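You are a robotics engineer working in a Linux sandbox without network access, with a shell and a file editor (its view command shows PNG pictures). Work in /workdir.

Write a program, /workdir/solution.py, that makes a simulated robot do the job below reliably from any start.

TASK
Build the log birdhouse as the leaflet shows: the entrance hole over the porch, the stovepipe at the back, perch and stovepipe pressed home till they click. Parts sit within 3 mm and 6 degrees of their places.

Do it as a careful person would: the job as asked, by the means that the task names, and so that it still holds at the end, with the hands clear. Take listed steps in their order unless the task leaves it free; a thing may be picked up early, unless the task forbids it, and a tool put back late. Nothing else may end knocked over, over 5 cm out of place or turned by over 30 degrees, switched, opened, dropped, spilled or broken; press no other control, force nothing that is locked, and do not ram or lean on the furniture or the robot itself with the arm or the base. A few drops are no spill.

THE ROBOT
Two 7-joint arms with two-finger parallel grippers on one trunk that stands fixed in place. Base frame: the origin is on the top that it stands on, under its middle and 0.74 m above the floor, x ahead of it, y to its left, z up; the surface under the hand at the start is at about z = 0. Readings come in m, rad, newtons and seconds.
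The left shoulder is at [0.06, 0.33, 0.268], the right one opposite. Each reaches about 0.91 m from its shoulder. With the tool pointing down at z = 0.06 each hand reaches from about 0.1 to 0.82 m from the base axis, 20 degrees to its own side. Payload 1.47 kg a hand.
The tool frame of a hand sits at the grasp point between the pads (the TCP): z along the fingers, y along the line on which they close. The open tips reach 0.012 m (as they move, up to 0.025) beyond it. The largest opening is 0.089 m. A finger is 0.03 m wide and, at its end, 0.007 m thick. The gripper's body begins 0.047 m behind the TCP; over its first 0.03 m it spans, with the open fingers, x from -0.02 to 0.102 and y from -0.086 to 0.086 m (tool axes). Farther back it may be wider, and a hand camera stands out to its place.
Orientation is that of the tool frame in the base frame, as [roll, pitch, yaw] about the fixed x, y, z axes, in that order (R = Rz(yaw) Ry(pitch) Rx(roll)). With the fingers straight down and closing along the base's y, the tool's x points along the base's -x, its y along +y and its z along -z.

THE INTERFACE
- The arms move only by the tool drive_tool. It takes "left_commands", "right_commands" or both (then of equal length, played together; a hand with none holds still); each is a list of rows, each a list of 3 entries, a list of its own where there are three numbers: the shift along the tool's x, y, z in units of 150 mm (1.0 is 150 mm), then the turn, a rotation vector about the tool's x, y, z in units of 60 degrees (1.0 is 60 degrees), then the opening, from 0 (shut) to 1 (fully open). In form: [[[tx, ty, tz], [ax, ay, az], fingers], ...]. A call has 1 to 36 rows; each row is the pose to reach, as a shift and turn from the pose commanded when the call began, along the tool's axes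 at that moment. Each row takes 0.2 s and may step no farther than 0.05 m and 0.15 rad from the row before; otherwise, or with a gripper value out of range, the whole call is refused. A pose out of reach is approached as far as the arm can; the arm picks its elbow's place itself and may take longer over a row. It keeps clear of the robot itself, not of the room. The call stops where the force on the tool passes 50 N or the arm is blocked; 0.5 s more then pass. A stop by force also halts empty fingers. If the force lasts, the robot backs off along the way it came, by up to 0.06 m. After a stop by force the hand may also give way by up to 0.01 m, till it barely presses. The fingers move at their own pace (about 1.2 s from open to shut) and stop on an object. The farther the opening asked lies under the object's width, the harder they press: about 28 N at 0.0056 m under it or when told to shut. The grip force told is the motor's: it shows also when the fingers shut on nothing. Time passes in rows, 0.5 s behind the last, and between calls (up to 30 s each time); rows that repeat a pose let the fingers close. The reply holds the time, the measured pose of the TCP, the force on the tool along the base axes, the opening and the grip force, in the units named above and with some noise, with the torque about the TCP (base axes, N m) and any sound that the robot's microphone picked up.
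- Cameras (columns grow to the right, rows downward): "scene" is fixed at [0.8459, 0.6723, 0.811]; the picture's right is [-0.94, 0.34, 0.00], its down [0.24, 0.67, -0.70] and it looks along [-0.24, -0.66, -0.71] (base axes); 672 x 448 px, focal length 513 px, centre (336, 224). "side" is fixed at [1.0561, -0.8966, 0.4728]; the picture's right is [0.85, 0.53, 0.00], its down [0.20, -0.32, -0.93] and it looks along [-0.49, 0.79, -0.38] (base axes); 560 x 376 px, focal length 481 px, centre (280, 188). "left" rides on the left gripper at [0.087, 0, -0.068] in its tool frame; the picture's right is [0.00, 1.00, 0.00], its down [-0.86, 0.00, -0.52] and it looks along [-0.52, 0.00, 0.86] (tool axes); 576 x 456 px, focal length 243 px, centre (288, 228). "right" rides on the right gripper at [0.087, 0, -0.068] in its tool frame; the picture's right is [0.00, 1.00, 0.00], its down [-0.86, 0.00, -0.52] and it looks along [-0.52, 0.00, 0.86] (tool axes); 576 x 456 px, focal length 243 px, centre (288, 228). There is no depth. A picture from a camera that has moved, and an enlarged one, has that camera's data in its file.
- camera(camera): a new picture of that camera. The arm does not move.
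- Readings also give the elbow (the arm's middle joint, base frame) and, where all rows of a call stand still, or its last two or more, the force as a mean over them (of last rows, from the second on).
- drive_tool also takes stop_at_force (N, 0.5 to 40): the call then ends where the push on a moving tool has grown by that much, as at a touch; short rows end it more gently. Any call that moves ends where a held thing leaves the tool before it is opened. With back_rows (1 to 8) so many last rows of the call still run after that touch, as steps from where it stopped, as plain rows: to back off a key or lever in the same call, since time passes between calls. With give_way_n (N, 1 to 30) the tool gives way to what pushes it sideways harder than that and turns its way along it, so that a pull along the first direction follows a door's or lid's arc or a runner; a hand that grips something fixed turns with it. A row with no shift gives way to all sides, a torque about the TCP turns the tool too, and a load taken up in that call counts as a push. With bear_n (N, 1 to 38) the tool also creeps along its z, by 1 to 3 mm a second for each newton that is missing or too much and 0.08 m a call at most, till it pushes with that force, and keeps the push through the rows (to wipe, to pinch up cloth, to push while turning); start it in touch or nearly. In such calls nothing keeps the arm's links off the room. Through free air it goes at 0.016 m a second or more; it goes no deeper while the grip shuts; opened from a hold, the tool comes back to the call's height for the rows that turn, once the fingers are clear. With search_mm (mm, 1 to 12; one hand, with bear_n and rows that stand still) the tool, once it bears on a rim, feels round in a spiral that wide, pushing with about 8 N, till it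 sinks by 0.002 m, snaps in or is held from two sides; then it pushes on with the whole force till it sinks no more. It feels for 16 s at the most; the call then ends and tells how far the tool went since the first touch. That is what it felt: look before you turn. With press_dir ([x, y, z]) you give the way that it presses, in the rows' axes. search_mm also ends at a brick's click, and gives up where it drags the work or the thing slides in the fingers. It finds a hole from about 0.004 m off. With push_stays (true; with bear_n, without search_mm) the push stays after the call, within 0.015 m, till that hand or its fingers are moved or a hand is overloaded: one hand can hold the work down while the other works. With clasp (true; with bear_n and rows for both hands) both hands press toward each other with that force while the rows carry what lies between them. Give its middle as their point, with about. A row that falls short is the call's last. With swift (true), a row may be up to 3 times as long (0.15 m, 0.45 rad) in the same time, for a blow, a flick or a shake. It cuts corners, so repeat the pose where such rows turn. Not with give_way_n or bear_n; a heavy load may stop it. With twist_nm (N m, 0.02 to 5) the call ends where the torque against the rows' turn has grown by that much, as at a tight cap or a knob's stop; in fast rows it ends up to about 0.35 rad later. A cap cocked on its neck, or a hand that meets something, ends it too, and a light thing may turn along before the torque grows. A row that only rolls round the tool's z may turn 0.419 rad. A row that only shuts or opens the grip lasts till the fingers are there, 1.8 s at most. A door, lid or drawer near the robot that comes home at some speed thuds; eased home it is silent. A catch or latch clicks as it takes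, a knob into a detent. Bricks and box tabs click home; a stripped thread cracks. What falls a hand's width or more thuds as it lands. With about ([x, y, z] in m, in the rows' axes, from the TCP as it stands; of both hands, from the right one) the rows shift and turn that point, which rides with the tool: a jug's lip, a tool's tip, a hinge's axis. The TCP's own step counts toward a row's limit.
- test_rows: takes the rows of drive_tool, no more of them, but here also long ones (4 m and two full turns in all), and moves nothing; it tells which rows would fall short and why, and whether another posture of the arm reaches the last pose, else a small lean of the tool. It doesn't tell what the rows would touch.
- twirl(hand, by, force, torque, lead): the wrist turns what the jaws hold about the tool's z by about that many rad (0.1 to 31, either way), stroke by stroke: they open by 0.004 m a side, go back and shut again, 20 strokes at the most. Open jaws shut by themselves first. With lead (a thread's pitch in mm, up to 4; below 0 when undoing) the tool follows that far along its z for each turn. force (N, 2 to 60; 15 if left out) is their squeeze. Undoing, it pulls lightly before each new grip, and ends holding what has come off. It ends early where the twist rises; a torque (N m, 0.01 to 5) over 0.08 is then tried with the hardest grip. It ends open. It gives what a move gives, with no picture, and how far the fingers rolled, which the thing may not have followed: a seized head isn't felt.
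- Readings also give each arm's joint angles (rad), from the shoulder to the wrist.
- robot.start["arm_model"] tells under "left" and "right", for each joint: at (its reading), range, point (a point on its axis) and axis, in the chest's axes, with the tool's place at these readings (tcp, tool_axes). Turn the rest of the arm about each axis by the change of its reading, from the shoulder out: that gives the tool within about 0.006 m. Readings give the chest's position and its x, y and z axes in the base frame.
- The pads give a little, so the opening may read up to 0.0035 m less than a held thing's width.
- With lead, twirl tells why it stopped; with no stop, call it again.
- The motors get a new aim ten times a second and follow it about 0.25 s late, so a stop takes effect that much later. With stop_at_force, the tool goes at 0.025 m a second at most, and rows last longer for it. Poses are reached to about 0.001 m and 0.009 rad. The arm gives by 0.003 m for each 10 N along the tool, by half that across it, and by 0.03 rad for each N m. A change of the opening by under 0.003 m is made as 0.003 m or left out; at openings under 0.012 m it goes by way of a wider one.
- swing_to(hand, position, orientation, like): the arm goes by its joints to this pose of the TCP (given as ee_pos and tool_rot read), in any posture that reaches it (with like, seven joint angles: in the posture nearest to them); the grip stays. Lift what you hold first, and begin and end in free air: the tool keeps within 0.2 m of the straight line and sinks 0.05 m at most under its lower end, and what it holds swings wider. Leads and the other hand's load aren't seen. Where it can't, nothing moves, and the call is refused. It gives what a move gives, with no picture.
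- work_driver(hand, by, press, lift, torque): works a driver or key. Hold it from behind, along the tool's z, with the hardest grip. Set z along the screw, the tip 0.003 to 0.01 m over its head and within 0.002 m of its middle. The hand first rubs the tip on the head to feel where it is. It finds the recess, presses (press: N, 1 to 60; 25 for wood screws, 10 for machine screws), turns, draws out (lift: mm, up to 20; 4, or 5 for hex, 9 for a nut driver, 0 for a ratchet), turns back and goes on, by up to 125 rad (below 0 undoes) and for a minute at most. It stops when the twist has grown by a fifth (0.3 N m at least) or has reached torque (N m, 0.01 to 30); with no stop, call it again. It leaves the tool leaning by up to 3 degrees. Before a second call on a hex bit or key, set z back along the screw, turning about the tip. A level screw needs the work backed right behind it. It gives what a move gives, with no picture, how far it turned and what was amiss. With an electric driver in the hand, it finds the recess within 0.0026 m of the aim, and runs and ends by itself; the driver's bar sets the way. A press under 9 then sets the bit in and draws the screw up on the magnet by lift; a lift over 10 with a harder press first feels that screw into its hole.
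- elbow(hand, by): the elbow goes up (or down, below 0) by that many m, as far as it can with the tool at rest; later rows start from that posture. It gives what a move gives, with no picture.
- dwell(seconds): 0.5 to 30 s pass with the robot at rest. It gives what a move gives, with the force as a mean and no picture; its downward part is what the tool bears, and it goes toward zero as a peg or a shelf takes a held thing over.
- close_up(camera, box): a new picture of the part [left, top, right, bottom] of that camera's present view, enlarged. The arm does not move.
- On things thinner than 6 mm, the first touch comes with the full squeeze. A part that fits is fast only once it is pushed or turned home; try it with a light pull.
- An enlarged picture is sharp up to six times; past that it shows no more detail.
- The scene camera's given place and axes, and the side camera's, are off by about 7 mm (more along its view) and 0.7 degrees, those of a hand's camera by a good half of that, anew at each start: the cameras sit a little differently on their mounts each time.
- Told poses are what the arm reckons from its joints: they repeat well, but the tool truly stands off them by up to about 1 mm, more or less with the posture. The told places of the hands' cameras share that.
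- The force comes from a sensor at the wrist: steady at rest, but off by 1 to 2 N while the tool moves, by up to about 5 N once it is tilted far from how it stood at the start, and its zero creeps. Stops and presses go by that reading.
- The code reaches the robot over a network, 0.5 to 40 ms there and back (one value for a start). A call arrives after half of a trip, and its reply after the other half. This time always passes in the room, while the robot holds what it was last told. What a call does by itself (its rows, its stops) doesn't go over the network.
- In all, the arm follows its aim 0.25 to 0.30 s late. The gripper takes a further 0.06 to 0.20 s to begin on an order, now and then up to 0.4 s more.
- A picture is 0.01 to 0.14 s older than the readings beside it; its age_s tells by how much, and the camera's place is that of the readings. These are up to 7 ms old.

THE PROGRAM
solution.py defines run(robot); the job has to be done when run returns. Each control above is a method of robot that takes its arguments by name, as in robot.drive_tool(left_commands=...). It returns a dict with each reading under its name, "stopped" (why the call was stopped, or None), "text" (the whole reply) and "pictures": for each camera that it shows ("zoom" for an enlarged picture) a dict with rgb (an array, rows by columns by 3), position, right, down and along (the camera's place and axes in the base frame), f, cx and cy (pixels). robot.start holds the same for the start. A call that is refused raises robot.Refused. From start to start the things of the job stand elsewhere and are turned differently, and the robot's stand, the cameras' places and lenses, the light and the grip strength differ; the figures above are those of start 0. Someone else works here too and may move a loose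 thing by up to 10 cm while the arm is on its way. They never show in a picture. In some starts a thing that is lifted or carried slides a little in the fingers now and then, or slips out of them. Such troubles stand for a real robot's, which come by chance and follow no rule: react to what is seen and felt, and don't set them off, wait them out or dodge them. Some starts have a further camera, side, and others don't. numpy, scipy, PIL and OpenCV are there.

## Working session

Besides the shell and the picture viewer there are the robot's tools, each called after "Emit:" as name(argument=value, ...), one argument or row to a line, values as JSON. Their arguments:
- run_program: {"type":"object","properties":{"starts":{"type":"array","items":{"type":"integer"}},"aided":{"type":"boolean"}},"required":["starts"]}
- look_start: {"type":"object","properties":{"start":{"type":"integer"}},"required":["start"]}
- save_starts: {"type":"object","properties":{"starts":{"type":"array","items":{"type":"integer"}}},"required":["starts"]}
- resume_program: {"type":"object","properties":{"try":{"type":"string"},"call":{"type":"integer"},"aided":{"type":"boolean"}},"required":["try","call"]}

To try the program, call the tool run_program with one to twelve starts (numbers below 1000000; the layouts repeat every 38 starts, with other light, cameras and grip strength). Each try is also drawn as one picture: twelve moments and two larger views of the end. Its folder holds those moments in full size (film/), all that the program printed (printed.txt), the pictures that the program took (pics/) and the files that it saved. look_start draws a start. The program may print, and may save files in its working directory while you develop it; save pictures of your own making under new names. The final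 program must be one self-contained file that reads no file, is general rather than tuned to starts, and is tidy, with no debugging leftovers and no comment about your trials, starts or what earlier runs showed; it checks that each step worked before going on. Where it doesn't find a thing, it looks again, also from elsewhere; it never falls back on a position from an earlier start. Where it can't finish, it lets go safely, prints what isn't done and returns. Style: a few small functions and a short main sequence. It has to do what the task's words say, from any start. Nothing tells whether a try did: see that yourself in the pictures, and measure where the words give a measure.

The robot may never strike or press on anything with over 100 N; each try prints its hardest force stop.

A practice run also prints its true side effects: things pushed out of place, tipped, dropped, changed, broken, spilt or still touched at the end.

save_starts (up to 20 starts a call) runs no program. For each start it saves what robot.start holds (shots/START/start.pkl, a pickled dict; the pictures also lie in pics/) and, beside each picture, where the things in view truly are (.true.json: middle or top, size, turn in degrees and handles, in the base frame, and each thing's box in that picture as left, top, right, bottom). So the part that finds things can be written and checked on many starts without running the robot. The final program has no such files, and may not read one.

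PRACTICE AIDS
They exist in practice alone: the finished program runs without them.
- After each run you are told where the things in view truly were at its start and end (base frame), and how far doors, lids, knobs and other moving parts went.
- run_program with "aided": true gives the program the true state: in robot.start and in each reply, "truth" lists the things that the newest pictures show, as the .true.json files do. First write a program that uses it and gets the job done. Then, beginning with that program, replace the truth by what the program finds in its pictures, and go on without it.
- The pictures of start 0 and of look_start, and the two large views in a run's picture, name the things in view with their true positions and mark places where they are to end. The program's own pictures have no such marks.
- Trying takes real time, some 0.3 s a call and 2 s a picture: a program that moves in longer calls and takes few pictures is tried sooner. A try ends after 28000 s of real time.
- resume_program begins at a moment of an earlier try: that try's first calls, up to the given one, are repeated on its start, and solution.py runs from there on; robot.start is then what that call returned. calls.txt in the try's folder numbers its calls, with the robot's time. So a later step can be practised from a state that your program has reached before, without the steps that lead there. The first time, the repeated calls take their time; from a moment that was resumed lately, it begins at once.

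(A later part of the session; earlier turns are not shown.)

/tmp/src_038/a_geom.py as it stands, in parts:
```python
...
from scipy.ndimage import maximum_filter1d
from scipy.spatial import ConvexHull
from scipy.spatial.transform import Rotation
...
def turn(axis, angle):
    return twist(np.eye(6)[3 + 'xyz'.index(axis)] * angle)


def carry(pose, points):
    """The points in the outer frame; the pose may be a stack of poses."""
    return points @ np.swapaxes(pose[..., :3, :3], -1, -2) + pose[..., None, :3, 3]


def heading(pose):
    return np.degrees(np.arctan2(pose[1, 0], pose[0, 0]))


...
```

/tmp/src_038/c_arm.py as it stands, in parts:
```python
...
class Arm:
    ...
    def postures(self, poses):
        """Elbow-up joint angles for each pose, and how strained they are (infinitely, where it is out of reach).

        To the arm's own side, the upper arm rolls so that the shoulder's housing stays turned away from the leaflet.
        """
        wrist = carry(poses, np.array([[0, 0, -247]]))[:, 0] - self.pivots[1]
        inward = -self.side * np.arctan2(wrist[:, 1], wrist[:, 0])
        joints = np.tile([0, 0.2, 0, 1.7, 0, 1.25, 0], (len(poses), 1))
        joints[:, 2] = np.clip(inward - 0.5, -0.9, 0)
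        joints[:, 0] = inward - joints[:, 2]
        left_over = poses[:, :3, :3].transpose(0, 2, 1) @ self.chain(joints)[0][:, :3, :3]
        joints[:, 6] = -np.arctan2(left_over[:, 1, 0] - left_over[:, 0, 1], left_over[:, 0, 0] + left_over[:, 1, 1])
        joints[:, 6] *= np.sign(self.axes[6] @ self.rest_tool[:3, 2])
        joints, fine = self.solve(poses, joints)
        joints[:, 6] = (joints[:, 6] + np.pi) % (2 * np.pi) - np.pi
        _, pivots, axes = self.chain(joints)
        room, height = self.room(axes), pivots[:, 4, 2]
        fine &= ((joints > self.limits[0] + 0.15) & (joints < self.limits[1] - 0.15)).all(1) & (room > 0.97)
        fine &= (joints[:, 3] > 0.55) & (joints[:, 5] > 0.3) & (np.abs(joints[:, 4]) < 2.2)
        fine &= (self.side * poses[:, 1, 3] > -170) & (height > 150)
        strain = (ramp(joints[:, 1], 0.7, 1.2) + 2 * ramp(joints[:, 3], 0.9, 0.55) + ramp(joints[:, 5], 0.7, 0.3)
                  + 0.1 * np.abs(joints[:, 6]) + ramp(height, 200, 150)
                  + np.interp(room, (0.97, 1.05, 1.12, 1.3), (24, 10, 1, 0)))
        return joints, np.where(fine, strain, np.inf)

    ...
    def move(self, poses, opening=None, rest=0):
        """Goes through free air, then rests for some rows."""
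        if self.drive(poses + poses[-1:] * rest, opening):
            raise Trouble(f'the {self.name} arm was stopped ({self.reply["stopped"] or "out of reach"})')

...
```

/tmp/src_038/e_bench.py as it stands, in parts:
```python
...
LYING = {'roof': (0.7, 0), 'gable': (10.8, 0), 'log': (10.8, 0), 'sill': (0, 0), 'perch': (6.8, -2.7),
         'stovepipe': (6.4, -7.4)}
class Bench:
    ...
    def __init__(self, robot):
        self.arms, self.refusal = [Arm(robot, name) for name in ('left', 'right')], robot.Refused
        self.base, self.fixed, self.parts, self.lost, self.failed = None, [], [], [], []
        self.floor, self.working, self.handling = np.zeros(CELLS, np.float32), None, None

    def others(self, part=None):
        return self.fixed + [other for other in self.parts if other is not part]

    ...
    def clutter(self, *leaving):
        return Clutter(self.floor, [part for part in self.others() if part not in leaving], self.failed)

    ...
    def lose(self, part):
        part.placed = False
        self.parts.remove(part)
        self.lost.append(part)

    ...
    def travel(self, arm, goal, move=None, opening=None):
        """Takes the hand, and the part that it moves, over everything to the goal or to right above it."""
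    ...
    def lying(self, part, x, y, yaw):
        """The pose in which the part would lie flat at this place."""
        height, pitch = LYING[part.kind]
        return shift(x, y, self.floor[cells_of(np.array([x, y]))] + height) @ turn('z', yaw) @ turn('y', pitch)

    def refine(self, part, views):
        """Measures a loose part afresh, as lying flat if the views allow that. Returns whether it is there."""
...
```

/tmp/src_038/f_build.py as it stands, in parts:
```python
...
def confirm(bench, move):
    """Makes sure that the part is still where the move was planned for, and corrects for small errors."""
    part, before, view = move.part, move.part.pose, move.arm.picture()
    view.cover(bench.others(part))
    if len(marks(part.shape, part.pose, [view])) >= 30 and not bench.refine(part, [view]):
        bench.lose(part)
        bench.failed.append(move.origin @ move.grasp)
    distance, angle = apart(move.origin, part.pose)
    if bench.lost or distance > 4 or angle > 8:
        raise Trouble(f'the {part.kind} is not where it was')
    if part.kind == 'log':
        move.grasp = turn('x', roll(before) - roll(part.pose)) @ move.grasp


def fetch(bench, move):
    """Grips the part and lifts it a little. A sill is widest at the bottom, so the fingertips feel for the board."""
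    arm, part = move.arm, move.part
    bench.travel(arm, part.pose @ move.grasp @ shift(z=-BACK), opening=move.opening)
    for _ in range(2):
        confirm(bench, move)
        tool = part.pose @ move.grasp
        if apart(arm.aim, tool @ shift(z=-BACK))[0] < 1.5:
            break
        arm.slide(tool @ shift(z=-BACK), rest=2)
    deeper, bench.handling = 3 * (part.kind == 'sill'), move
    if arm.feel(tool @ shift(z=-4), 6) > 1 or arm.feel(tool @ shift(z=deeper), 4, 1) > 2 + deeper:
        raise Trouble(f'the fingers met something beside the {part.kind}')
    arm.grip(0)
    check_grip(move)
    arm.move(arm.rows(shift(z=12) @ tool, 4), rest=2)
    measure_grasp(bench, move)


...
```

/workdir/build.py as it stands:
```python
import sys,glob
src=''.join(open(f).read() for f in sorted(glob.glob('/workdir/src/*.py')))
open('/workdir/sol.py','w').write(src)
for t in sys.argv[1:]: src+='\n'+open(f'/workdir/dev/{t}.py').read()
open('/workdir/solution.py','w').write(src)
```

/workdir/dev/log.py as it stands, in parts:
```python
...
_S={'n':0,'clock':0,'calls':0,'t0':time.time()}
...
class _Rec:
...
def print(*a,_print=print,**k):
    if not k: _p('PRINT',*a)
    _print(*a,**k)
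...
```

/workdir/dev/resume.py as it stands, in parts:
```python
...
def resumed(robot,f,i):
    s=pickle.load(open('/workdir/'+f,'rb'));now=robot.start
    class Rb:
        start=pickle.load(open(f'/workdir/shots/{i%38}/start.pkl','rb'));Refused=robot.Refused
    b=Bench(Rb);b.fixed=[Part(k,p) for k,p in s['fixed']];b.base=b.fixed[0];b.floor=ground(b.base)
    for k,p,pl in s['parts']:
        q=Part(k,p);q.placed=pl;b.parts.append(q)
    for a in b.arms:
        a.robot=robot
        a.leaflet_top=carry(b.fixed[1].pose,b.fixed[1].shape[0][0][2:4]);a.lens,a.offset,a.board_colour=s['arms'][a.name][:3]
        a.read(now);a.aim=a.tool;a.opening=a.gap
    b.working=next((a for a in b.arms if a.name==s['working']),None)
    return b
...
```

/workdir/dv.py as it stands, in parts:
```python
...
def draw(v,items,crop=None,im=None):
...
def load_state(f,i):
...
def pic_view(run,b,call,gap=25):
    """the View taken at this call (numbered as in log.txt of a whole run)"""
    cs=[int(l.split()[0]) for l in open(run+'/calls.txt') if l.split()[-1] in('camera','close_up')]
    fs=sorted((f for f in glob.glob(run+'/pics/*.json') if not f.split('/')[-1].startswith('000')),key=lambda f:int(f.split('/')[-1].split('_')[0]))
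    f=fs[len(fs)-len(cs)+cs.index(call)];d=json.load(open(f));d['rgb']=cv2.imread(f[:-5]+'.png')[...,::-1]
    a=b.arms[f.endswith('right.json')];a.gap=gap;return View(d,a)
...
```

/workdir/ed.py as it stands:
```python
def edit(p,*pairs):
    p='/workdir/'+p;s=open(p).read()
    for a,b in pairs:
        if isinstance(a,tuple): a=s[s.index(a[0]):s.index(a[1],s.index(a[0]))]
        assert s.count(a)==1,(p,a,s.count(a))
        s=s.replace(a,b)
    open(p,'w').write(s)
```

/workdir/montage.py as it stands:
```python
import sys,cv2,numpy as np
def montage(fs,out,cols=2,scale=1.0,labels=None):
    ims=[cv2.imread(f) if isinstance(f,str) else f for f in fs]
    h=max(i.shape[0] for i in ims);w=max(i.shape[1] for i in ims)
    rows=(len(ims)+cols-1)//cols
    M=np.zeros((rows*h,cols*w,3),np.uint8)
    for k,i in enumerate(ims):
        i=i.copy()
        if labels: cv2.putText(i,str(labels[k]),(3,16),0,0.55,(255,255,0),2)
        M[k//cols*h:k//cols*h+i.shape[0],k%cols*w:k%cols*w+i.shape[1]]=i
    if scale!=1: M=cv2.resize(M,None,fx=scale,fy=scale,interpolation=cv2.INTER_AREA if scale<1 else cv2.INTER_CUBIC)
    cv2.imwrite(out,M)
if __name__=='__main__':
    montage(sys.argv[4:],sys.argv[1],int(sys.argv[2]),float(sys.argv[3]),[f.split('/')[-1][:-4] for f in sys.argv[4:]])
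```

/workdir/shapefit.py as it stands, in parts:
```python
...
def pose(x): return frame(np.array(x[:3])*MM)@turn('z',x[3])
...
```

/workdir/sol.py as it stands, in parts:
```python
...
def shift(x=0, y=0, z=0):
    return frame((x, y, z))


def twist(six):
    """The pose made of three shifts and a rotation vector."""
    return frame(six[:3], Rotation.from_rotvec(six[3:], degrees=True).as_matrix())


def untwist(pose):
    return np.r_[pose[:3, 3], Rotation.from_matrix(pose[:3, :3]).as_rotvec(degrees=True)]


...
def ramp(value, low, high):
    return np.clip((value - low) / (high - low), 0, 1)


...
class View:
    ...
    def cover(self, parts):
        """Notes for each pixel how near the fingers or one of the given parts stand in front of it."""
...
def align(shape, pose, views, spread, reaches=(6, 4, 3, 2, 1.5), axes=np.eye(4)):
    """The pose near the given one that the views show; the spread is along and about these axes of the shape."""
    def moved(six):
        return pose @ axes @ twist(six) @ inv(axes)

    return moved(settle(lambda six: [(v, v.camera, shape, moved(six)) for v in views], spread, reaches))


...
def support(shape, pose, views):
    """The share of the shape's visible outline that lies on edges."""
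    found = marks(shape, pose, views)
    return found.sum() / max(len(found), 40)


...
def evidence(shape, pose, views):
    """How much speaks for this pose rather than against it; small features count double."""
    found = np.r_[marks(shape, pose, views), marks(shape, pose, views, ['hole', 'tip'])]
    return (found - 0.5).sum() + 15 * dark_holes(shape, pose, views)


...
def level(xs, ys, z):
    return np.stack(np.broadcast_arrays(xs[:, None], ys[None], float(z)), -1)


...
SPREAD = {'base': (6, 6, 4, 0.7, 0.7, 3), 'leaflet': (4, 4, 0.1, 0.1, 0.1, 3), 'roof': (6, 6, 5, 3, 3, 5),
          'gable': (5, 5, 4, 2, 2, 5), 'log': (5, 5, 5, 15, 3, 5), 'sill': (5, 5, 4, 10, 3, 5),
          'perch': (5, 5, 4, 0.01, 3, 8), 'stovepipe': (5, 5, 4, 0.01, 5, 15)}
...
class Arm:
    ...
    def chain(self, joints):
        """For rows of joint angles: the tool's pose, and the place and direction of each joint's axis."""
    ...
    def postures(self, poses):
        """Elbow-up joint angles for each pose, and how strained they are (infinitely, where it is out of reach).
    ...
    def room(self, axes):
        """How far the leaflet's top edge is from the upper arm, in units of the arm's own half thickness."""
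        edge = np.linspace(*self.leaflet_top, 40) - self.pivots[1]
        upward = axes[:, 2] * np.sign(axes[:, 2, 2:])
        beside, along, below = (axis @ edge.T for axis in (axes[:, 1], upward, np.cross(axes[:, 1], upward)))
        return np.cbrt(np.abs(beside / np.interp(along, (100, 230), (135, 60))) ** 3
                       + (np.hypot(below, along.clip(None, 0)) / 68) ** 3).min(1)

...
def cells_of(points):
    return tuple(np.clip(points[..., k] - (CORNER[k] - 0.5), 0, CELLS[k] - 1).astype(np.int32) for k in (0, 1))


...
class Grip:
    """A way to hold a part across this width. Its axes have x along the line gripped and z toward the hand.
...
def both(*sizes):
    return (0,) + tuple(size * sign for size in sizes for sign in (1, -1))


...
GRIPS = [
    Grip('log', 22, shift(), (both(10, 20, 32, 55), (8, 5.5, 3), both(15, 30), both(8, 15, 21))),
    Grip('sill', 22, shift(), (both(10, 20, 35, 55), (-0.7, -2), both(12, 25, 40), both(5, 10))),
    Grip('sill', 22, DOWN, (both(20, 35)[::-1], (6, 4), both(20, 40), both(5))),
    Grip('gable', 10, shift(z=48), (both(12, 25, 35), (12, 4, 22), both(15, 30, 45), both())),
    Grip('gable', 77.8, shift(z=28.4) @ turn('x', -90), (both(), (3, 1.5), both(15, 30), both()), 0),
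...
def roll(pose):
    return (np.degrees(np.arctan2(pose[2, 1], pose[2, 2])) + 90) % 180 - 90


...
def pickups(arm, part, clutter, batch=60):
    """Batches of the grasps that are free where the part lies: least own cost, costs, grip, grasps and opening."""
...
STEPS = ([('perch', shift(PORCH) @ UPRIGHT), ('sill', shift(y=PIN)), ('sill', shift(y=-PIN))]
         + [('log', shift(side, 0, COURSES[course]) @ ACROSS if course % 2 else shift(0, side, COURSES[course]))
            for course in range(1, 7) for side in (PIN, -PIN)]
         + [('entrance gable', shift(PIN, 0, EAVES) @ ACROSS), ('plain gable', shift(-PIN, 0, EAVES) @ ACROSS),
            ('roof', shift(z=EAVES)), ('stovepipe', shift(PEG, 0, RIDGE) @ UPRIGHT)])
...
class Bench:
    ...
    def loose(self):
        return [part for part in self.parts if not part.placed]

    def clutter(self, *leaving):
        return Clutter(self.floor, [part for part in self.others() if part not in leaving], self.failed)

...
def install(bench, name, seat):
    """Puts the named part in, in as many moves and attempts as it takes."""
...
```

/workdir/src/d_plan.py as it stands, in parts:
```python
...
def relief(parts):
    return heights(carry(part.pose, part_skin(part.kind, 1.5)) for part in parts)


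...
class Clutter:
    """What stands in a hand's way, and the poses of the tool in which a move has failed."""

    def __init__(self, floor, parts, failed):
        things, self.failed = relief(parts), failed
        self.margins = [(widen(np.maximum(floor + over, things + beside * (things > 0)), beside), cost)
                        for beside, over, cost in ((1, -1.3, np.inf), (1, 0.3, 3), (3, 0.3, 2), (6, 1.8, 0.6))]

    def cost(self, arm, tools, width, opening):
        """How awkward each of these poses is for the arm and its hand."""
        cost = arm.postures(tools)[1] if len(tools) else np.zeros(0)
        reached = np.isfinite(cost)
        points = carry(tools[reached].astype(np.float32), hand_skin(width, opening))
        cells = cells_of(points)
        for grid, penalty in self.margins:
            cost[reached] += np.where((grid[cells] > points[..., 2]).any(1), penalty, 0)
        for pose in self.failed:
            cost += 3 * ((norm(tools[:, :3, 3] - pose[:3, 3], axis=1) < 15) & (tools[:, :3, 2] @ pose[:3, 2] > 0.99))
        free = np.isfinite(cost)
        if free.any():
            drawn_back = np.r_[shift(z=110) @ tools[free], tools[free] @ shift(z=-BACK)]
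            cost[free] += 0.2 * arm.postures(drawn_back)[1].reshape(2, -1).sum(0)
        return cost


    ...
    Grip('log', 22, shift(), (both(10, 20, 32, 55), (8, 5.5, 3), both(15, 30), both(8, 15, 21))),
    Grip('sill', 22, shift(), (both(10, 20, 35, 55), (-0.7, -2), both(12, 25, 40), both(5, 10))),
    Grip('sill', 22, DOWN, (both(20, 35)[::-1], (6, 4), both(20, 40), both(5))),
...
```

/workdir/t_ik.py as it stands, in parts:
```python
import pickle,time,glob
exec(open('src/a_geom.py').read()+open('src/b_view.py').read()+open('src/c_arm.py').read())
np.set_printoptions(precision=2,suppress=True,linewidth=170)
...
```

View /workdir/runs/038_start12/film.png

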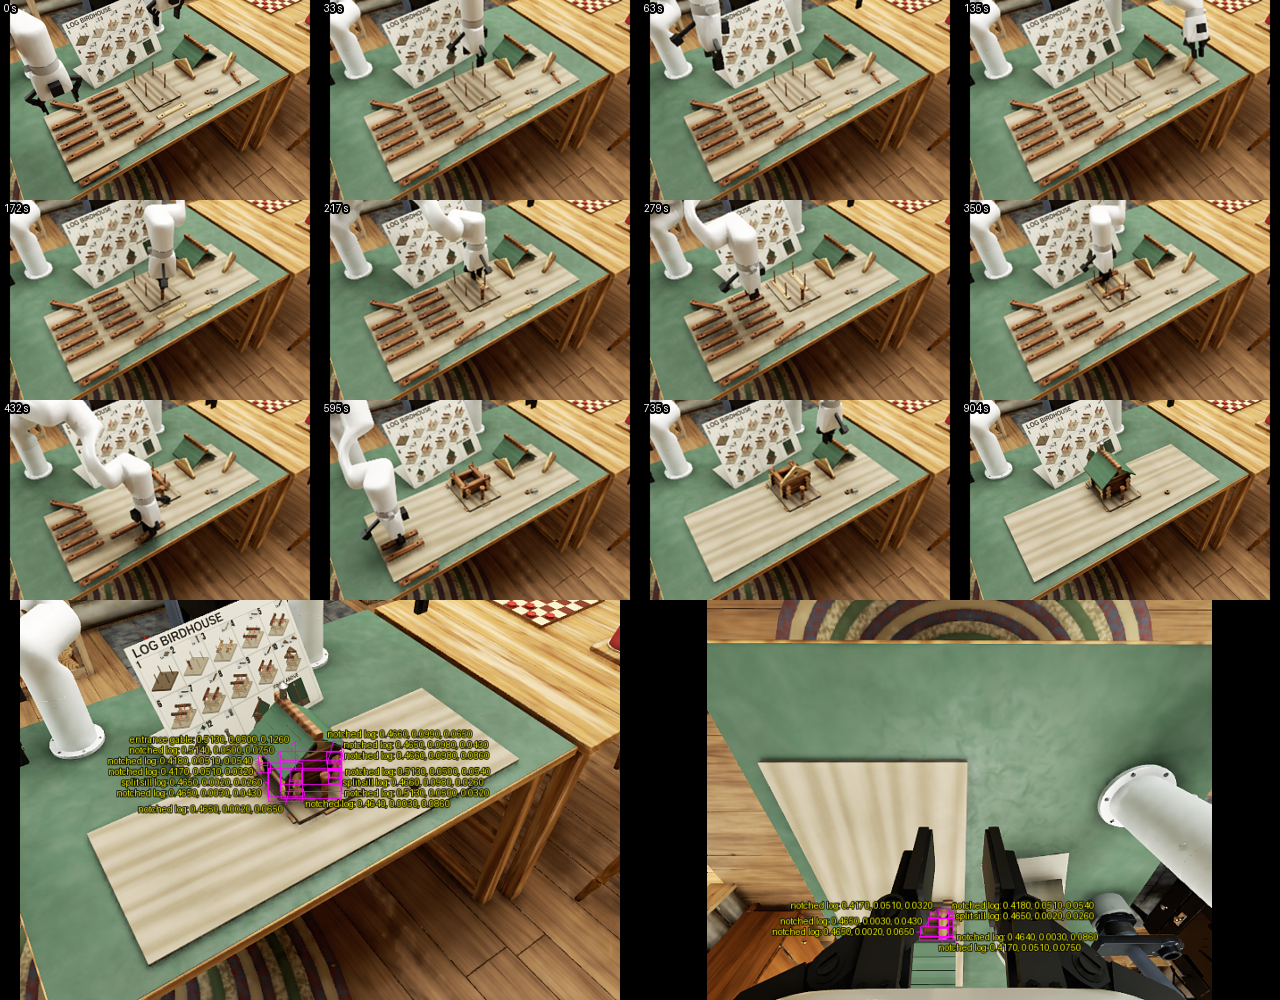

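```bash
cd /workdir; grep -n -A14 "DETOUR sill" runs/034_start0/log.txt | cut -c1-200 | head -24; grep -A12 "DETOUR sill" runs/038_start9/log.txt | cut -c1-200; cat > t_h.py <<'E'
from dv import *
b=load_state('runs/038_start0/state0123.pkl',0)
s=[p for p in b.loose() if p.kind=='sill'][0];print(untwist(s.pose),roll(s.pose),s.pose[:3,:3])
s.pose=s.pose@twist(np.array([-0.9,-1.4,-0.4,0.8,-0.4,1.1]))
c=b.clutter(s)
GRIPS[1]=Grip('sill', 22, shift(), (both(10, 20, 35, 55), (-0.7, -2), both(12, 25, 40), both(5, 10,15,20)))
out=[]
for a in b.arms:
    for least,costs,grip,some,op in pickups(a,s,c):
        for k,g in zip(costs,some):
            T=s.pose@g;q,st=a.postures(T[None]);out.append((k,a.name,op,(g@shift(z=25))[:3,3],T[:3,2],q[0][[1,3,5]],st[0],a.room(a.chain(q)[2])[0],np.degrees(np.arctan2(g[1,2],-g[2,2]))))
out.sort(key=lambda o:o[0])
for o in out[:25]: print('%.1f'%o[0],*o[1:6],'strain %.1f room %.2f lean %.0f'%o[6:])
a=b.arms[1]
for q4 in (.2,.3,.4,.5,.55,.6,.7,.8,.9,1.0):
    q=np.array([[0,.8,0,q4,0,1,0]]);_,pv,ax=a.chain(q);print(q4,round(norm(pv[0,5]-pv[0,1]),1),end='; ')
print(a.limits)
E
python3 t_h.py
```

```text
37: 123  198s DETOUR sill left w22 cost 34.0 at [712.1   1.6   6.9] to [650. -50.  13.] tilt 24/27 G [53.8  5.1 29.1] open 32 real 291
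38- 131  217s  refine sill True sup 0.87 [-0.5 -0.8 -0.2  0.3  0.   1.2] z 6.4 roll 12
39- 133  219s  refine sill True sup 0.89 [-0.6 -0.4 -0.8  0.6 -0.1  0.1] z 5.5 roll 13
40- 134  221s    !! the left upper arm leant on something, up to 12 N [0.387, 0.965, -0.143, 1.194, 0.642, 0.949, -1.484]
41- 134  221s    room 0.99 [0.387, 0.965, -0.143, 1.194, 0.642, 0.949, -1.484]
42- 134  221s  feel (6,) short 0.0 [ 0.4 -0.4  1.7] F [0.4 0.6 0.7]
43- 135  223s    !! the left upper arm leant on something, up to 16 N [0.389, 0.977, -0.14, 1.187, 0.642, 0.942, -1.482]
44- 135  223s    room 0.97 [0.389, 0.977, -0.14, 1.187, 0.642, 0.942, -1.482]
45- 135  223s  feel (4, 1) short 0.0 [ 0.9 -0.2  2.7] F [0.7 0.9 2.5]
46- 136  224s    !! the left upper arm leant on something, up to 16 N [0.391, 0.97, -0.14, 1.197, 0.646, 0.934, -1.478]
47- 136  224s    room 0.98 [0.391, 0.97, -0.14, 1.197, 0.646, 0.934, -1.478]
48- 137  226s    !! the left upper arm leant on something, up to 19 N [0.414, 0.951, -0.182, 1.204, 0.674, 0.96, -1.484]
49- 137  226s    room 1.01 [0.414, 0.951, -0.182, 1.204, 0.674, 0.96, -1.484]
50- 138  226s  inhand None gap 21.7 sup 0.92 slip [ 1.6  0.4 -1.6  1.  -0.9 -0.1] vs goal [ 52.1 -62.6   3.4  14.1  -1.3   8.2]
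51- 138  226s  fetched None gap 21.7 q3 -0.18
 129  215s DETOUR sill right w22 cost 10.3 at [715.4  53.5   6.2] to [470.  90.   9.] tilt 24/25 G [-53.8   0.   28.3] open 32 real 447
 133  228s  refine sill True sup 0.93 [-0.  -0.2 -0.2  0.4  0.  -0.6] z 5.9 roll 9
 135  229s  refine sill True sup 0.90 [-0.   0.2 -0.6  0.6  0.2 -0. ] z 5.3 roll 10
 136  231s  feel (6,) short 0.0 [ 0.2 -0.5 -0.1] F [ 0.1 -0.1 -0.1]
 137  234s  feel (4, 1) short 0.0 [ 0.6 -0.3  1.1] F [0.5 0.2 1.9]
 140  237s  inhand None gap 21.2 sup 0.80 slip [-1.   1.1  0.8  1.3  0.   0.6] vs goal [244.  -37.4   9.9   8.1  10.1  76.8]
 140  237s  fetched None gap 21.2 q3 -0.10
 144  243s  inhand None gap 21.2 sup 0.78 slip [-0.  -0.2  0.1 -1.1 -0.1  0.1] vs goal [ -1.1   0.6 143.3  -1.    0.1   0.2]
 146  245s  inhand None gap 21.2 sup 0.79 slip [-0.1  0.1 -0.1  2.2  0.   0. ] vs goal [ 0.1 -0.5 19.2  2.3 -0.3  0. ]
 148  247s  inhand None gap 21.2 sup 0.85 slip [-0.   0.1 -0.   1.2 -0.  -0. ] vs goal [ 0.4  0.1 19.9  1.   0.1 -0. ]
 150  250s  feel (8,) short 0.0 [-0.8  0.2  0.6] F [ 0.   0.  -0.1]
 151  252s  feel (4, 1) short 5.3 [-0.5  0.1  5.3] F [-0.1 -0.3  0.5]
 153  254s FETCH sill left w22 cost 1.0 at [470.  90.   9.] to [465.7 -97.3  20. ] tilt 0/0 G [ 0.   0.  26.9] open 32 real 494
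[711.89   1.13   6.75  10.93   9.22  96.73] 12.519855240565931 [[-0.12 -0.97  0.22]
 [ 0.99 -0.13 -0.  ]
 [ 0.03  0.22  0.98]]
18.1 right 32 [66.09  1.49  8.47] [-0.14  0.66 -0.74] [1.33 0.65 1.24] strain 3.4 room 1.17 lean -10
19.1 right 27 [66.09  1.49  8.47] [-0.14  0.66 -0.74] [1.33 0.65 1.24] strain 3.4 room 1.17 lean -10
20.4 right 32 [21.09  1.49  8.47] [-0.14  0.66 -0.74] [1.27 0.76 1.28] strain 2.6 room 1.19 lean -10
20.5 right 32 [21.09  1.49  8.47] [-0.14  0.66 -0.74] [1.27 0.75 1.28] strain 2.6 room 1.19 lean -10
21.0 right 32 [31.09  1.49  8.47] [-0.14  0.66 -0.74] [1.28 0.74 1.27] strain 2.7 room 1.19 lean -10
21.1 right 32 [31.09  1.49  8.47] [-0.14  0.66 -0.74] [1.28 0.74 1.27] strain 2.7 room 1.19 lean -10
21.2 right 32 [-8.28  1.2   6.8 ] [-0.12  0.45 -0.89] [1.24 0.72 1.25] strain 2.7 room 1.20 lean -10
21.2 right 32 [-8.28  1.2   6.8 ] [-0.12  0.45 -0.89] [1.24 0.72 1.25] strain 2.7 room 1.20 lean -10
21.4 right 27 [21.09  1.49  8.47] [-0.14  0.66 -0.74] [1.27 0.76 1.28] strain 2.6 room 1.19 lean -10
21.5 right 27 [21.09  1.49  8.47] [-0.14  0.66 -0.74] [1.27 0.75 1.28] strain 2.6 room 1.19 lean -10
21.6 right 32 [46.09  1.49  8.47] [-0.14  0.66 -0.74] [1.29 0.71 1.26] strain 2.9 room 1.18 lean -10
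21.7 right 32 [46.09  1.49  8.47] [-0.14  0.66 -0.74] [1.29 0.71 1.26] strain 3.0 room 1.18 lean -10
22.0 right 27 [31.09  1.49  8.47] [-0.14  0.66 -0.74] [1.28 0.74 1.27] strain 2.7 room 1.19 lean -10
22.1 right 27 [31.09  1.49  8.47] [-0.14  0.66 -0.74] [1.28 0.74 1.27] strain 2.7 room 1.19 lean -10
22.1 right 32 [46.72  1.45  5.41] [-0.04  0.46 -0.89] [1.16 0.88 1.05] strain 1.5 room 1.25 lean -15
22.1 right 32 [46.72  1.45  5.41] [-0.04  0.46 -0.89] [1.16 0.88 1.05] strain 1.5 room 1.25 lean -15
22.2 right 27 [-8.28  1.2   6.8 ] [-0.12  0.45 -0.89] [1.24 0.72 1.25] strain 2.7 room 1.20 lean -10
22.2 right 27 [-8.28  1.2   6.8 ] [-0.12  0.45 -0.89] [1.24 0.72 1.25] strain 2.7 room 1.20 lean -10
22.6 right 27 [46.09  1.49  8.47] [-0.14  0.66 -0.74] [1.29 0.71 1.26] strain 2.9 room 1.18 lean -10
22.7 right 27 [46.09  1.49  8.47] [-0.14  0.66 -0.74] [1.29 0.71 1.26] strain 3.0 room 1.18 lean -10
23.1 right 27 [46.72  1.45  5.41] [-0.04  0.46 -0.89] [1.16 0.88 1.05] strain 1.5 room 1.25 lean -15
23.1 right 27 [46.72  1.45  5.41] [-0.04  0.46 -0.89] [1.16 0.88 1.05] strain 1.5 room 1.25 lean -15
23.5 right 32 [66.72  1.45  5.41] [-0.04  0.46 -0.89] [1.19 0.82 1.05] strain 2.1 room 1.22 lean -15
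23.5 right 32 [66.72  1.45  5.41] [-0.04  0.46 -0.89] [1.19 0.82 1.05] strain 2.1 room 1.22 lean -15
24.5 right 27 [66.72  1.45  5.41] [-0.04  0.46 -0.89] [1.19 0.82 1.05] strain 2.1 room 1.22 lean -15
0.2 645.7; 0.3 648.1; 0.4 648.9; 0.5 648.1; 0.55 647.1; 0.6 645.7; 0.7 641.7; 0.8 636.0; 0.9 628.9; 1.0 620.1; [[-3.05 -2.02 -3.05 -0.05 -3.05 -1.66 -3.05]
 [ 3.05  2.06  3.05  3.16  3.05  3.11  3.05]]
```

```bash
cd /workdir; python3 - <<'E'
from ed import edit
edit('src/c_arm.py',
("(joints[:, 3] > 0.55)","(joints[:, 3] > 0.65)"),
("""        strain = (ramp(joints[:, 1], 0.7, 1.2) + 2 * ramp(joints[:, 3], 0.9, 0.55) + ramp(joints[:, 5], 0.7, 0.3)
                  + 0.1 * np.abs(joints[:, 6]) + ramp(height, 200, 150)
                  + np.interp(room, (0.97, 1.05, 1.12, 1.3), (24, 10, 1, 0)))
""","""        strain = (ramp(joints[:, 1], 0.7, 1.2) + ramp(joints[:, 5], 0.7, 0.3) + 0.1 * np.abs(joints[:, 6])
                  + ramp(height, 200, 150) + np.interp(joints[:, 3], (0.65, 0.8, 0.9, 1), (10, 3, 0.7, 0))
                  + np.interp(room, (0.97, 1.05, 1.12, 1.3), (24, 10, 1, 0)))
"""))
edit('src/d_plan.py',("both(12, 25, 40), both(5, 10))","both(12, 25, 40), both(5, 10, 15))"),
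("the poses of the tool in which a move has failed","the poses in which grasps have been tried"),
("parts, failed):\n        things, self.failed = relief(parts), failed","parts, tried):\n        things, self.tried = relief(parts), tried"),
("for pose in self.failed:","for pose in self.tried:"))
edit('src/e_bench.py',("self.lost, self.failed = None","self.lost, self.tried = None"),("self.failed)","self.tried)"))
edit('src/f_build.py',("        bench.lose(part)\n        bench.failed.append(move.origin @ move.grasp)\n","        bench.lose(part)\n"),
("        bench.failed.append(move.origin @ move.grasp)\n",""),
("    arm, part = move.arm, move.part\n    bench.travel(arm, part.pose","    arm, part = move.arm, move.part\n    bench.tried.append(part.pose @ move.grasp)\n    bench.travel(arm, part.pose"))
E
python3 build.py log; cat t_p.py; sed -i '/^GRIPS\[1\]/d; s/out\[:25\]/out[:14]/; /^a=b.arms/,$d' t_h.py; python3 t_h.py
```

```text
from dv import *
S='runs/019_start2/state0061.pkl'
for i in map(int,sys.argv[1:]):
    b=load_state(f"v/state{i}.pkl",i)
    out=[];t0=time.time()
    for p in b.parts:
        if p.kind=='log': p.pose=unrolled(p.pose)@turn('x',roll(p.pose))
    for name,seat in STEPS:
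        kind=name.split()[-1];seat=b.bed(name).pose@seat
        for k in range(5):
            ps=[p for p in b.loose() if p.kind==kind]
            m=next_move(b,ps,seat) if ps else None
            if not m:
                out.append('!!'+kind)
                if ps: ps[0].pose,ps[0].placed=seat,True
                break
            tl=[np.degrees(np.arccos(-(T@m.grasp)[2,2].clip(-1,1))) for T in(m.part.pose,m.goal)]
            out.append(('' if m.seat is not None else '>')+m.part.kind[:2]+m.arm.name[0].upper()+('!w%.0f '%m.grip.width if m.grip.shortest==0 else '')+'%.0f'%m.cost+('(%.0f/%.0f)'%tuple(tl) if m.cost>6 or kind in('perch','stovepipe') else ''))
            fin=m.seat is not None;m.part.pose=seat if fin else m.goal;m.part.placed=fin
            if fin: break
    print(i,'%.0fs'%(time.time()-t0),' '.join(out),flush=True)
[711.89   1.13   6.75  10.93   9.22  96.73] 12.519855240565931 [[-0.12 -0.97  0.22]
 [ 0.99 -0.13 -0.  ]
 [ 0.03  0.22  0.98]]
23.7 right 32 [46.72  1.45  5.41] [-0.04  0.46 -0.89] [1.16 0.88 1.05] strain 2.5 room 1.25 lean -15
23.7 right 32 [46.72  1.45  5.41] [-0.04  0.46 -0.89] [1.16 0.88 1.05] strain 2.6 room 1.25 lean -15
24.7 right 27 [46.72  1.45  5.41] [-0.04  0.46 -0.89] [1.16 0.88 1.05] strain 2.5 room 1.25 lean -15
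24.7 right 27 [46.72  1.45  5.41] [-0.04  0.46 -0.89] [1.16 0.88 1.05] strain 2.6 room 1.25 lean -15
26.1 right 32 [21.09  1.49  8.47] [-0.14  0.66 -0.74] [1.27 0.76 1.28] strain 6.8 room 1.19 lean -10
26.2 right 32 [21.09  1.49  8.47] [-0.14  0.66 -0.74] [1.27 0.75 1.28] strain 6.9 room 1.19 lean -10
26.8 right 32 [66.72  1.45  5.41] [-0.04  0.46 -0.89] [1.19 0.82 1.05] strain 4.2 room 1.22 lean -15
26.9 right 32 [66.72  1.45  5.41] [-0.04  0.46 -0.89] [1.19 0.82 1.05] strain 4.2 room 1.22 lean -15
27.1 right 27 [21.09  1.49  8.47] [-0.14  0.66 -0.74] [1.27 0.76 1.28] strain 6.8 room 1.19 lean -10
27.2 right 27 [21.09  1.49  8.47] [-0.14  0.66 -0.74] [1.27 0.75 1.28] strain 6.9 room 1.19 lean -10
27.6 right 32 [31.09  1.49  8.47] [-0.14  0.66 -0.74] [1.28 0.74 1.27] strain 7.6 room 1.19 lean -10
27.7 right 32 [31.09  1.49  8.47] [-0.14  0.66 -0.74] [1.28 0.74 1.27] strain 7.7 room 1.19 lean -10
27.8 right 27 [66.72  1.45  5.41] [-0.04  0.46 -0.89] [1.19 0.82 1.05] strain 4.2 room 1.22 lean -15
27.9 right 27 [66.72  1.45  5.41] [-0.04  0.46 -0.89] [1.19 0.82 1.05] strain 4.2 room 1.22 lean -15
```

```bash
cd /workdir; cat > dev/x8.py <<'E'
def run(robot):
    b=resumed(_Rec(robot),'runs/038_start0/state0123.pkl',0);_S['bench']=b;_S['views']=[]
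    try: install(b,*STEPS[2])
    except Trouble as e: print(e)
    print('leant',_S.get('leant',0))
E
sed -i 's/now=robot.start/now=robot.start/' dev/resume.py; python3 build.py log resume x8; sed -n 120,126p runs/038_start0/calls.txt
```

```text
120 205.3 s drive_tool
121 206.5 s drive_tool
122 206.5 s camera
123 215.0 s drive_tool
124 216.6 s swing_to
125 218.2 s swing_to
126 219.2 s drive_tool
```

Emit:
resume_program(
  try="038_start0",
  call=123,
)

```text
start 0: the program ran to its end; ended at 517 s after 151 calls; force stops 0; side effects: none; picture: runs/039_start0/film.png
truly, at the start (base frame, m): split sill log middle [0.715, 0.001, 0.011], turned -82.0 degrees; split sill log middle [0.634, -0.05, 0.014], turned 90.0 degrees; notched log middle [0.701, -0.251, 0.02], turned 99.0 degrees; notched log middle [0.67, -0.42, 0.02], turned 90.0 degrees; notched log middle [0.616, -0.25, 0.02], turned 90.0 degrees; notched log middle [0.616, -0.42, 0.02], turned 90.0 degrees; notched log middle [0.562, -0.25, 0.02], turned 90.0 degrees; notched log middle [0.562, -0.42, 0.02], turned 90.0 degrees; notched log middle [0.508, -0.25, 0.02], turned 90.0 degrees; notched log middle [0.508, -0.42, 0.02], turned 90.0 degrees; notched log middle [0.454, -0.25, 0.02], turned 90.0 degrees; notched log middle [0.454, -0.42, 0.02], turned 90.0 degrees; notched log middle [0.368, -0.246, 0.02], turned 72.0 degrees; notched log middle [0.404, -0.446, 0.02], turned -97.0 degrees; entrance gable middle [0.409, 0.078, 0.049], turned -159.0 degrees; plain gable middle [0.566, 0.088, 0.049], turned 173.0 degrees
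truly, at the end (base frame, m): split sill log middle [0.465, -0.098, 0.026], turned 179.0 degrees; split sill log middle [0.465, -0.002, 0.026], turned 0.0 degrees; notched log middle [0.701, -0.251, 0.02], turned 100.0 degrees; notched log middle [0.67, -0.42, 0.02], turned 90.0 degrees; notched log middle [0.616, -0.25, 0.02], turned 90.0 degrees; notched log middle [0.616, -0.42, 0.02], turned 90.0 degrees; notched log middle [0.562, -0.25, 0.02], turned 90.0 degrees; notched log middle [0.562, -0.42, 0.02], turned 90.0 degrees; notched log middle [0.508, -0.25, 0.02], turned 90.0 degrees; notched log middle [0.508, -0.42, 0.02], turned 90.0 degrees; notched log middle [0.454, -0.25, 0.02], turned 90.0 degrees; notched log middle [0.454, -0.42, 0.02], turned 90.0 degrees; notched log middle [0.368, -0.246, 0.02], turned 73.0 degrees; notched log middle [0.404, -0.446, 0.02], turned -97.0 degrees; entrance gable middle [0.409, 0.078, 0.049], turned -159.0 degrees; plain gable middle [0.566, 0.088, 0.049], turned 173.0 degrees
sill: the fingers met something beside the sill
sill: the sill is not where it was
sill: the fingers cannot get at the sill
sill: the sill is not where it was
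sill: the fingers cannot get at the sill
sill: the sill is not where it was
sill: the fingers cannot get at the sill
sill: the sill is not where it was
sill: the fingers cannot get at the sill
sill: the sill is not in the fingers
leant 0
```

```bash
cd /workdir; cut -c1-200 runs/039_start0/log.txt | head -50
```

```text
   0    0s STEP sill
   0    0s FETCH sill right w22 cost 23.3 at [711.9   1.1   6.7] to [464.4 -98.7  24. ] tilt 14/19 G [-3.6  7.4 27.7] open 32 real 146
   3  227s  refine sill True sup 0.85 [-0.8 -1.  -0.1  0.4 -0.   1. ] z 6.4 roll 13
   5  228s  refine sill True sup 0.91 [-0.5 -0.5 -0.4  0.6 -0.2  0.1] z 5.9 roll 13
   7  232s  feel (6,) short 0.0 [ 0.6 -0.   0.9] F [0.2 0.2 0. ]
   8  234s  feel (4, 1) short 6.3 [ 0.6 -1.9  5.9] F [-0.2  0.2  0.7]
   8  234s  fetched the fingers met something beside the sill gap 31.9 q3 -0.10
   8  234s PRINT sill: the fingers met something beside the sill
   8  234s LOSE sill [714.  -1.   9.]
  18  247s FOUND; missing [] [('si', 713, 0, 9, 1)]
  18  247s DETOUR sill right w22 cost 11.3 at [712.6   0.4   8.7] to [650. -50.   9.] tilt 25/25 G [-53.8  -0.   28.3] open 32 real 175
  25  270s  refine sill True sup 0.71 [  0.9  -0.1   1.8 177.9   0.8  -0.3] z 10.5 roll -1
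  25  270s  fetched the sill is not where it was gap 31.9 q3 -0.28
  25  270s PRINT sill: the sill is not where it was
  25  270s LOSE sill [712.6   1.3  10.5]
  25  270s PRINT sill: the fingers cannot get at the sill
  33  282s FOUND; missing [] [('si', 713, 0, 9, 1)]
  33  282s DETOUR sill right w22 cost 11.2 at [712.8   0.3   8.7] to [650. -50.   9.] tilt 4/5 G [-55.    2.3  26.8] open 32 real 204
  40  303s  refine sill True sup 0.80 [   1.2   -0.3    1.4 -167.1   -0.5    0.2] z 10.2 roll 14
  40  303s  fetched the sill is not where it was gap 31.9 q3 -0.06
  40  303s PRINT sill: the sill is not where it was
  40  303s LOSE sill [713.    1.4  10.2]
  40  303s PRINT sill: the fingers cannot get at the sill
  48  318s FOUND; missing [] [('si', 713, 0, 9, 1)]
  48  318s DETOUR sill right w22 cost 11.2 at [712.7   0.3   8.8] to [650. -50.   9.] tilt 4/5 G [-35.    2.3  26.8] open 32 real 232
  55  338s  refine sill True sup 0.79 [ 1.2 -1.3 -8.8 -0.7  0.1  0.6] z 0.0 roll 0
  55  338s  fetched the sill is not where it was gap 31.9 q3 -0.02
  55  338s PRINT sill: the sill is not where it was
  55  338s LOSE sill [713.7   1.7   0. ]
  55  338s PRINT sill: the fingers cannot get at the sill
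  63  357s FOUND; missing [] [('si', 713, 0, 9, 2)]
  63  357s DETOUR sill right w22 cost 12.2 at [712.8   0.2   8.6] to [500. 160.   9.] tilt 40/40 G [-40.   -0.   27.8] open 32 real 266
  70  379s  refine sill True sup 0.63 [  1.9   0.2   1.9 177.2   0.9  -0. ] z 10.5 roll -1
  70  379s  fetched the sill is not where it was gap 31.9 q3 -0.37
  70  379s PRINT sill: the sill is not where it was
  70  379s LOSE sill [712.4   2.1  10.5]
  70  379s PRINT sill: the fingers cannot get at the sill
  78  392s FOUND; missing [] [('si', 713, 0, 9, 1)]
  78  392s DETOUR sill right w22 cost 11.9 at [712.7   0.4   8.7] to [650. -50.   9.] tilt 25/25 G [-33.8  -0.   28.3] open 32 real 296
  85  415s  refine sill True sup 0.67 [ 0.4 -0.4  0.1  0.1  0.2  0.6] z 8.8 roll 1
  87  416s  refine sill True sup 0.70 [ 0.3  0.2  0.1 -0.1  0.1  0.1] z 8.9 roll 1
  88  418s  feel (6,) short 0.0 [-0.2  0.  -0.8] F [0.4 0.5 0.3]
  89  420s  feel (4, 1) short 3.4 [ 0.1 -1.4  3.1] F [-0.1  0.5  0.5]
  90  422s    stop: row 1 (right hand): the held thing left the tool; the commanded 
  90  422s  fetched the sill is not in the fingers gap 0.0 q3 -0.19
  90  422s PRINT sill: the sill is not in the fingers
  90  422s LOSE sill [712.4   0.2   8.6]
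 100  436s FOUND; missing [] [('si', 726, 8, 0, 0)]
 100  436s DETOUR sill right w22 cost 12.9 at [726.1   7.7  -0. ] to [650. -50.   9.] tilt 40/40 G [-60.   -0.   27.8] open 32 real 334
 107  460s  refine sill True sup 0.93 [-2.   0.4 -0.1 -0.  -0.   0.5] z -0.1 roll 0
```

```bash
cd /workdir; python3 - <<'E'
from ed import edit
edit('src/a_geom.py',("from scipy.spatial import ConvexHull","from scipy.optimize import linprog\nfrom scipy.spatial import ConvexHull"))
edit('src/e_bench.py',
("""        \"\"\"The pose in which the part would lie flat at this place.\"\"\"
        height, pitch = LYING[part.kind]
        return shift(x, y, self.floor[cells_of(np.array([x, y]))] + height) @ turn('z', yaw) @ turn('y', pitch)
""","""        \"\"\"The pose in which the part would lie at this place; a sill may slope over the edge of the board.\"\"\"
        (height, pitch), place = LYING[part.kind], shift(x, y) @ turn('z', yaw)
        if part.kind != 'sill':
            return shift(z=self.floor[cells_of(place[:3, 3])] + height) @ place @ turn('y', pitch)
        sole = level(np.linspace(-70, 70, 71), np.linspace(-11, 11, 12), 1).reshape(-1, 3)
        along, across, z = linprog((0, 0, 1), -sole, -self.floor[cells_of(carry(place, sole))], bounds=(None, None)).x
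        return place @ twist(np.r_[0, 0, z, np.degrees(np.arctan([across, -along, 0]))])
"""))
E
python3 build.py log; cat > t_h.py <<'E'
from dv import *
for R,c0,cs in(('runs/034_start0',123,(131,133)),('runs/038_start9',129,(133,135)),('runs/038_start0',123,(128,))):
    b=load_state(f'{R}/state{c0:04d}.pkl',int(R[-1]));s=[p for p in b.loose() if p.kind=='sill'][0]
    print(R,s.pose[:3,3],s.pose[2,:2],roll(s.pose));L=b.lying(s,*s.pose[:2,3],heading(s.pose));print(' rest',L[:3,3],L[2,:2],roll(L))
    refs=[int(l.split()[0]) for l in open(R+'/log.txt') if 'REFUSED' in l]
    for c in cs:
        v=pic_view(R,b,c-sum(r<c for r in refs),32);v.cover(b.others(s))
        L=b.lying(s,*s.pose[:2,3],heading(s.pose))
        for nm,T in(('free',align(s.shape,s.pose,[v],np.multiply(SPREAD['sill'],.3),(10,6,4,3,2))),('rest',align(s.shape,L,[v],(3,3,.3,.1,.1,3))),('restfree',align(s.shape,L,[v],(3,3,2,4,1,3)))):
            print('  ',c,nm,T[:3,3],T[2,:2],round(roll(T),1),'%.2f %.0f'%(support(s.shape,T,[v]),evidence(s.shape,T,[v])))
        b.refine(s,[v]);print('   ->',s.pose[:3,3],round(roll(s.pose),1))
    cv2.imwrite(f'v/s{R[-1]}.png',draw(v,[(s.shape,s.pose)],700))
cv2.imwrite('v/b5.png',np.hstack([cv2.imread(f'v/s{k}.png') for k in '09']))
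E
python3 t_h.py
```

```text
runs/034_start0 [712.13   1.64   6.87] [0.02 0.21] 12.036815135335317
 rest [712.13   1.64   6.38] [0.04 0.32] 18.78795930139043
   131 free [712.94   1.23   6.44] [0.03 0.21] 12.3 0.87 75
   131 rest [712.86   0.76   6.12] [0.05 0.32] 18.7 0.94 92
   131 restfree [712.85   0.75   5.94] [0.05 0.33] 19.0 0.95 94
   -> [712.94   0.84   6.3 ] 17.2
   133 free [713.21   0.34   5.77] [0.04 0.3 ] 17.3 0.93 110
   133 rest [713.21   0.52   6.19] [0.04 0.3 ] 17.2 0.90 101
   133 restfree [713.22   0.27   5.53] [0.04 0.29] 17.2 0.94 112
   -> [713.21   0.34   5.77] 17.3
runs/038_start9 [715.39  53.46   6.15] [-0.04  0.16] 8.968843640644735
 rest [715.39  53.46   6.52] [-0.05  0.24] 13.628585851284484
   133 free [715.57  53.39   5.95] [-0.05  0.16] 9.3 0.93 87
   133 rest [715.6   53.46   6.44] [-0.06  0.23] 13.6 0.97 96
   133 restfree [715.56  53.58   5.97] [-0.06  0.24] 13.8 0.97 96
   -> [715.64  53.41   6.49] 13.2
   135 free [715.36  53.58   5.7 ] [-0.06  0.23] 13.1 0.94 104
   135 rest [715.43  53.16   6.48] [-0.06  0.23] 13.3 0.90 97
   135 restfree [715.32  53.68   5.29] [-0.06  0.22] 12.8 0.94 104
   -> [715.36  53.58   5.7 ] 13.1
runs/038_start0 [711.89   1.13   6.75] [0.03 0.22] 12.519855240565931
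 rest [711.89   1.13   6.48] [0.04 0.32] 18.41425538266708
   128 free [713.25   0.41   6.04] [0.04 0.23] 13.3 0.80 47
   128 rest [713.19   0.58   6.04] [0.05 0.31] 18.4 0.85 61
   128 restfree [713.19   0.64   6.03] [0.05 0.31] 18.1 0.84 59
   -> [713.36   0.18   6.24] 16.6
```

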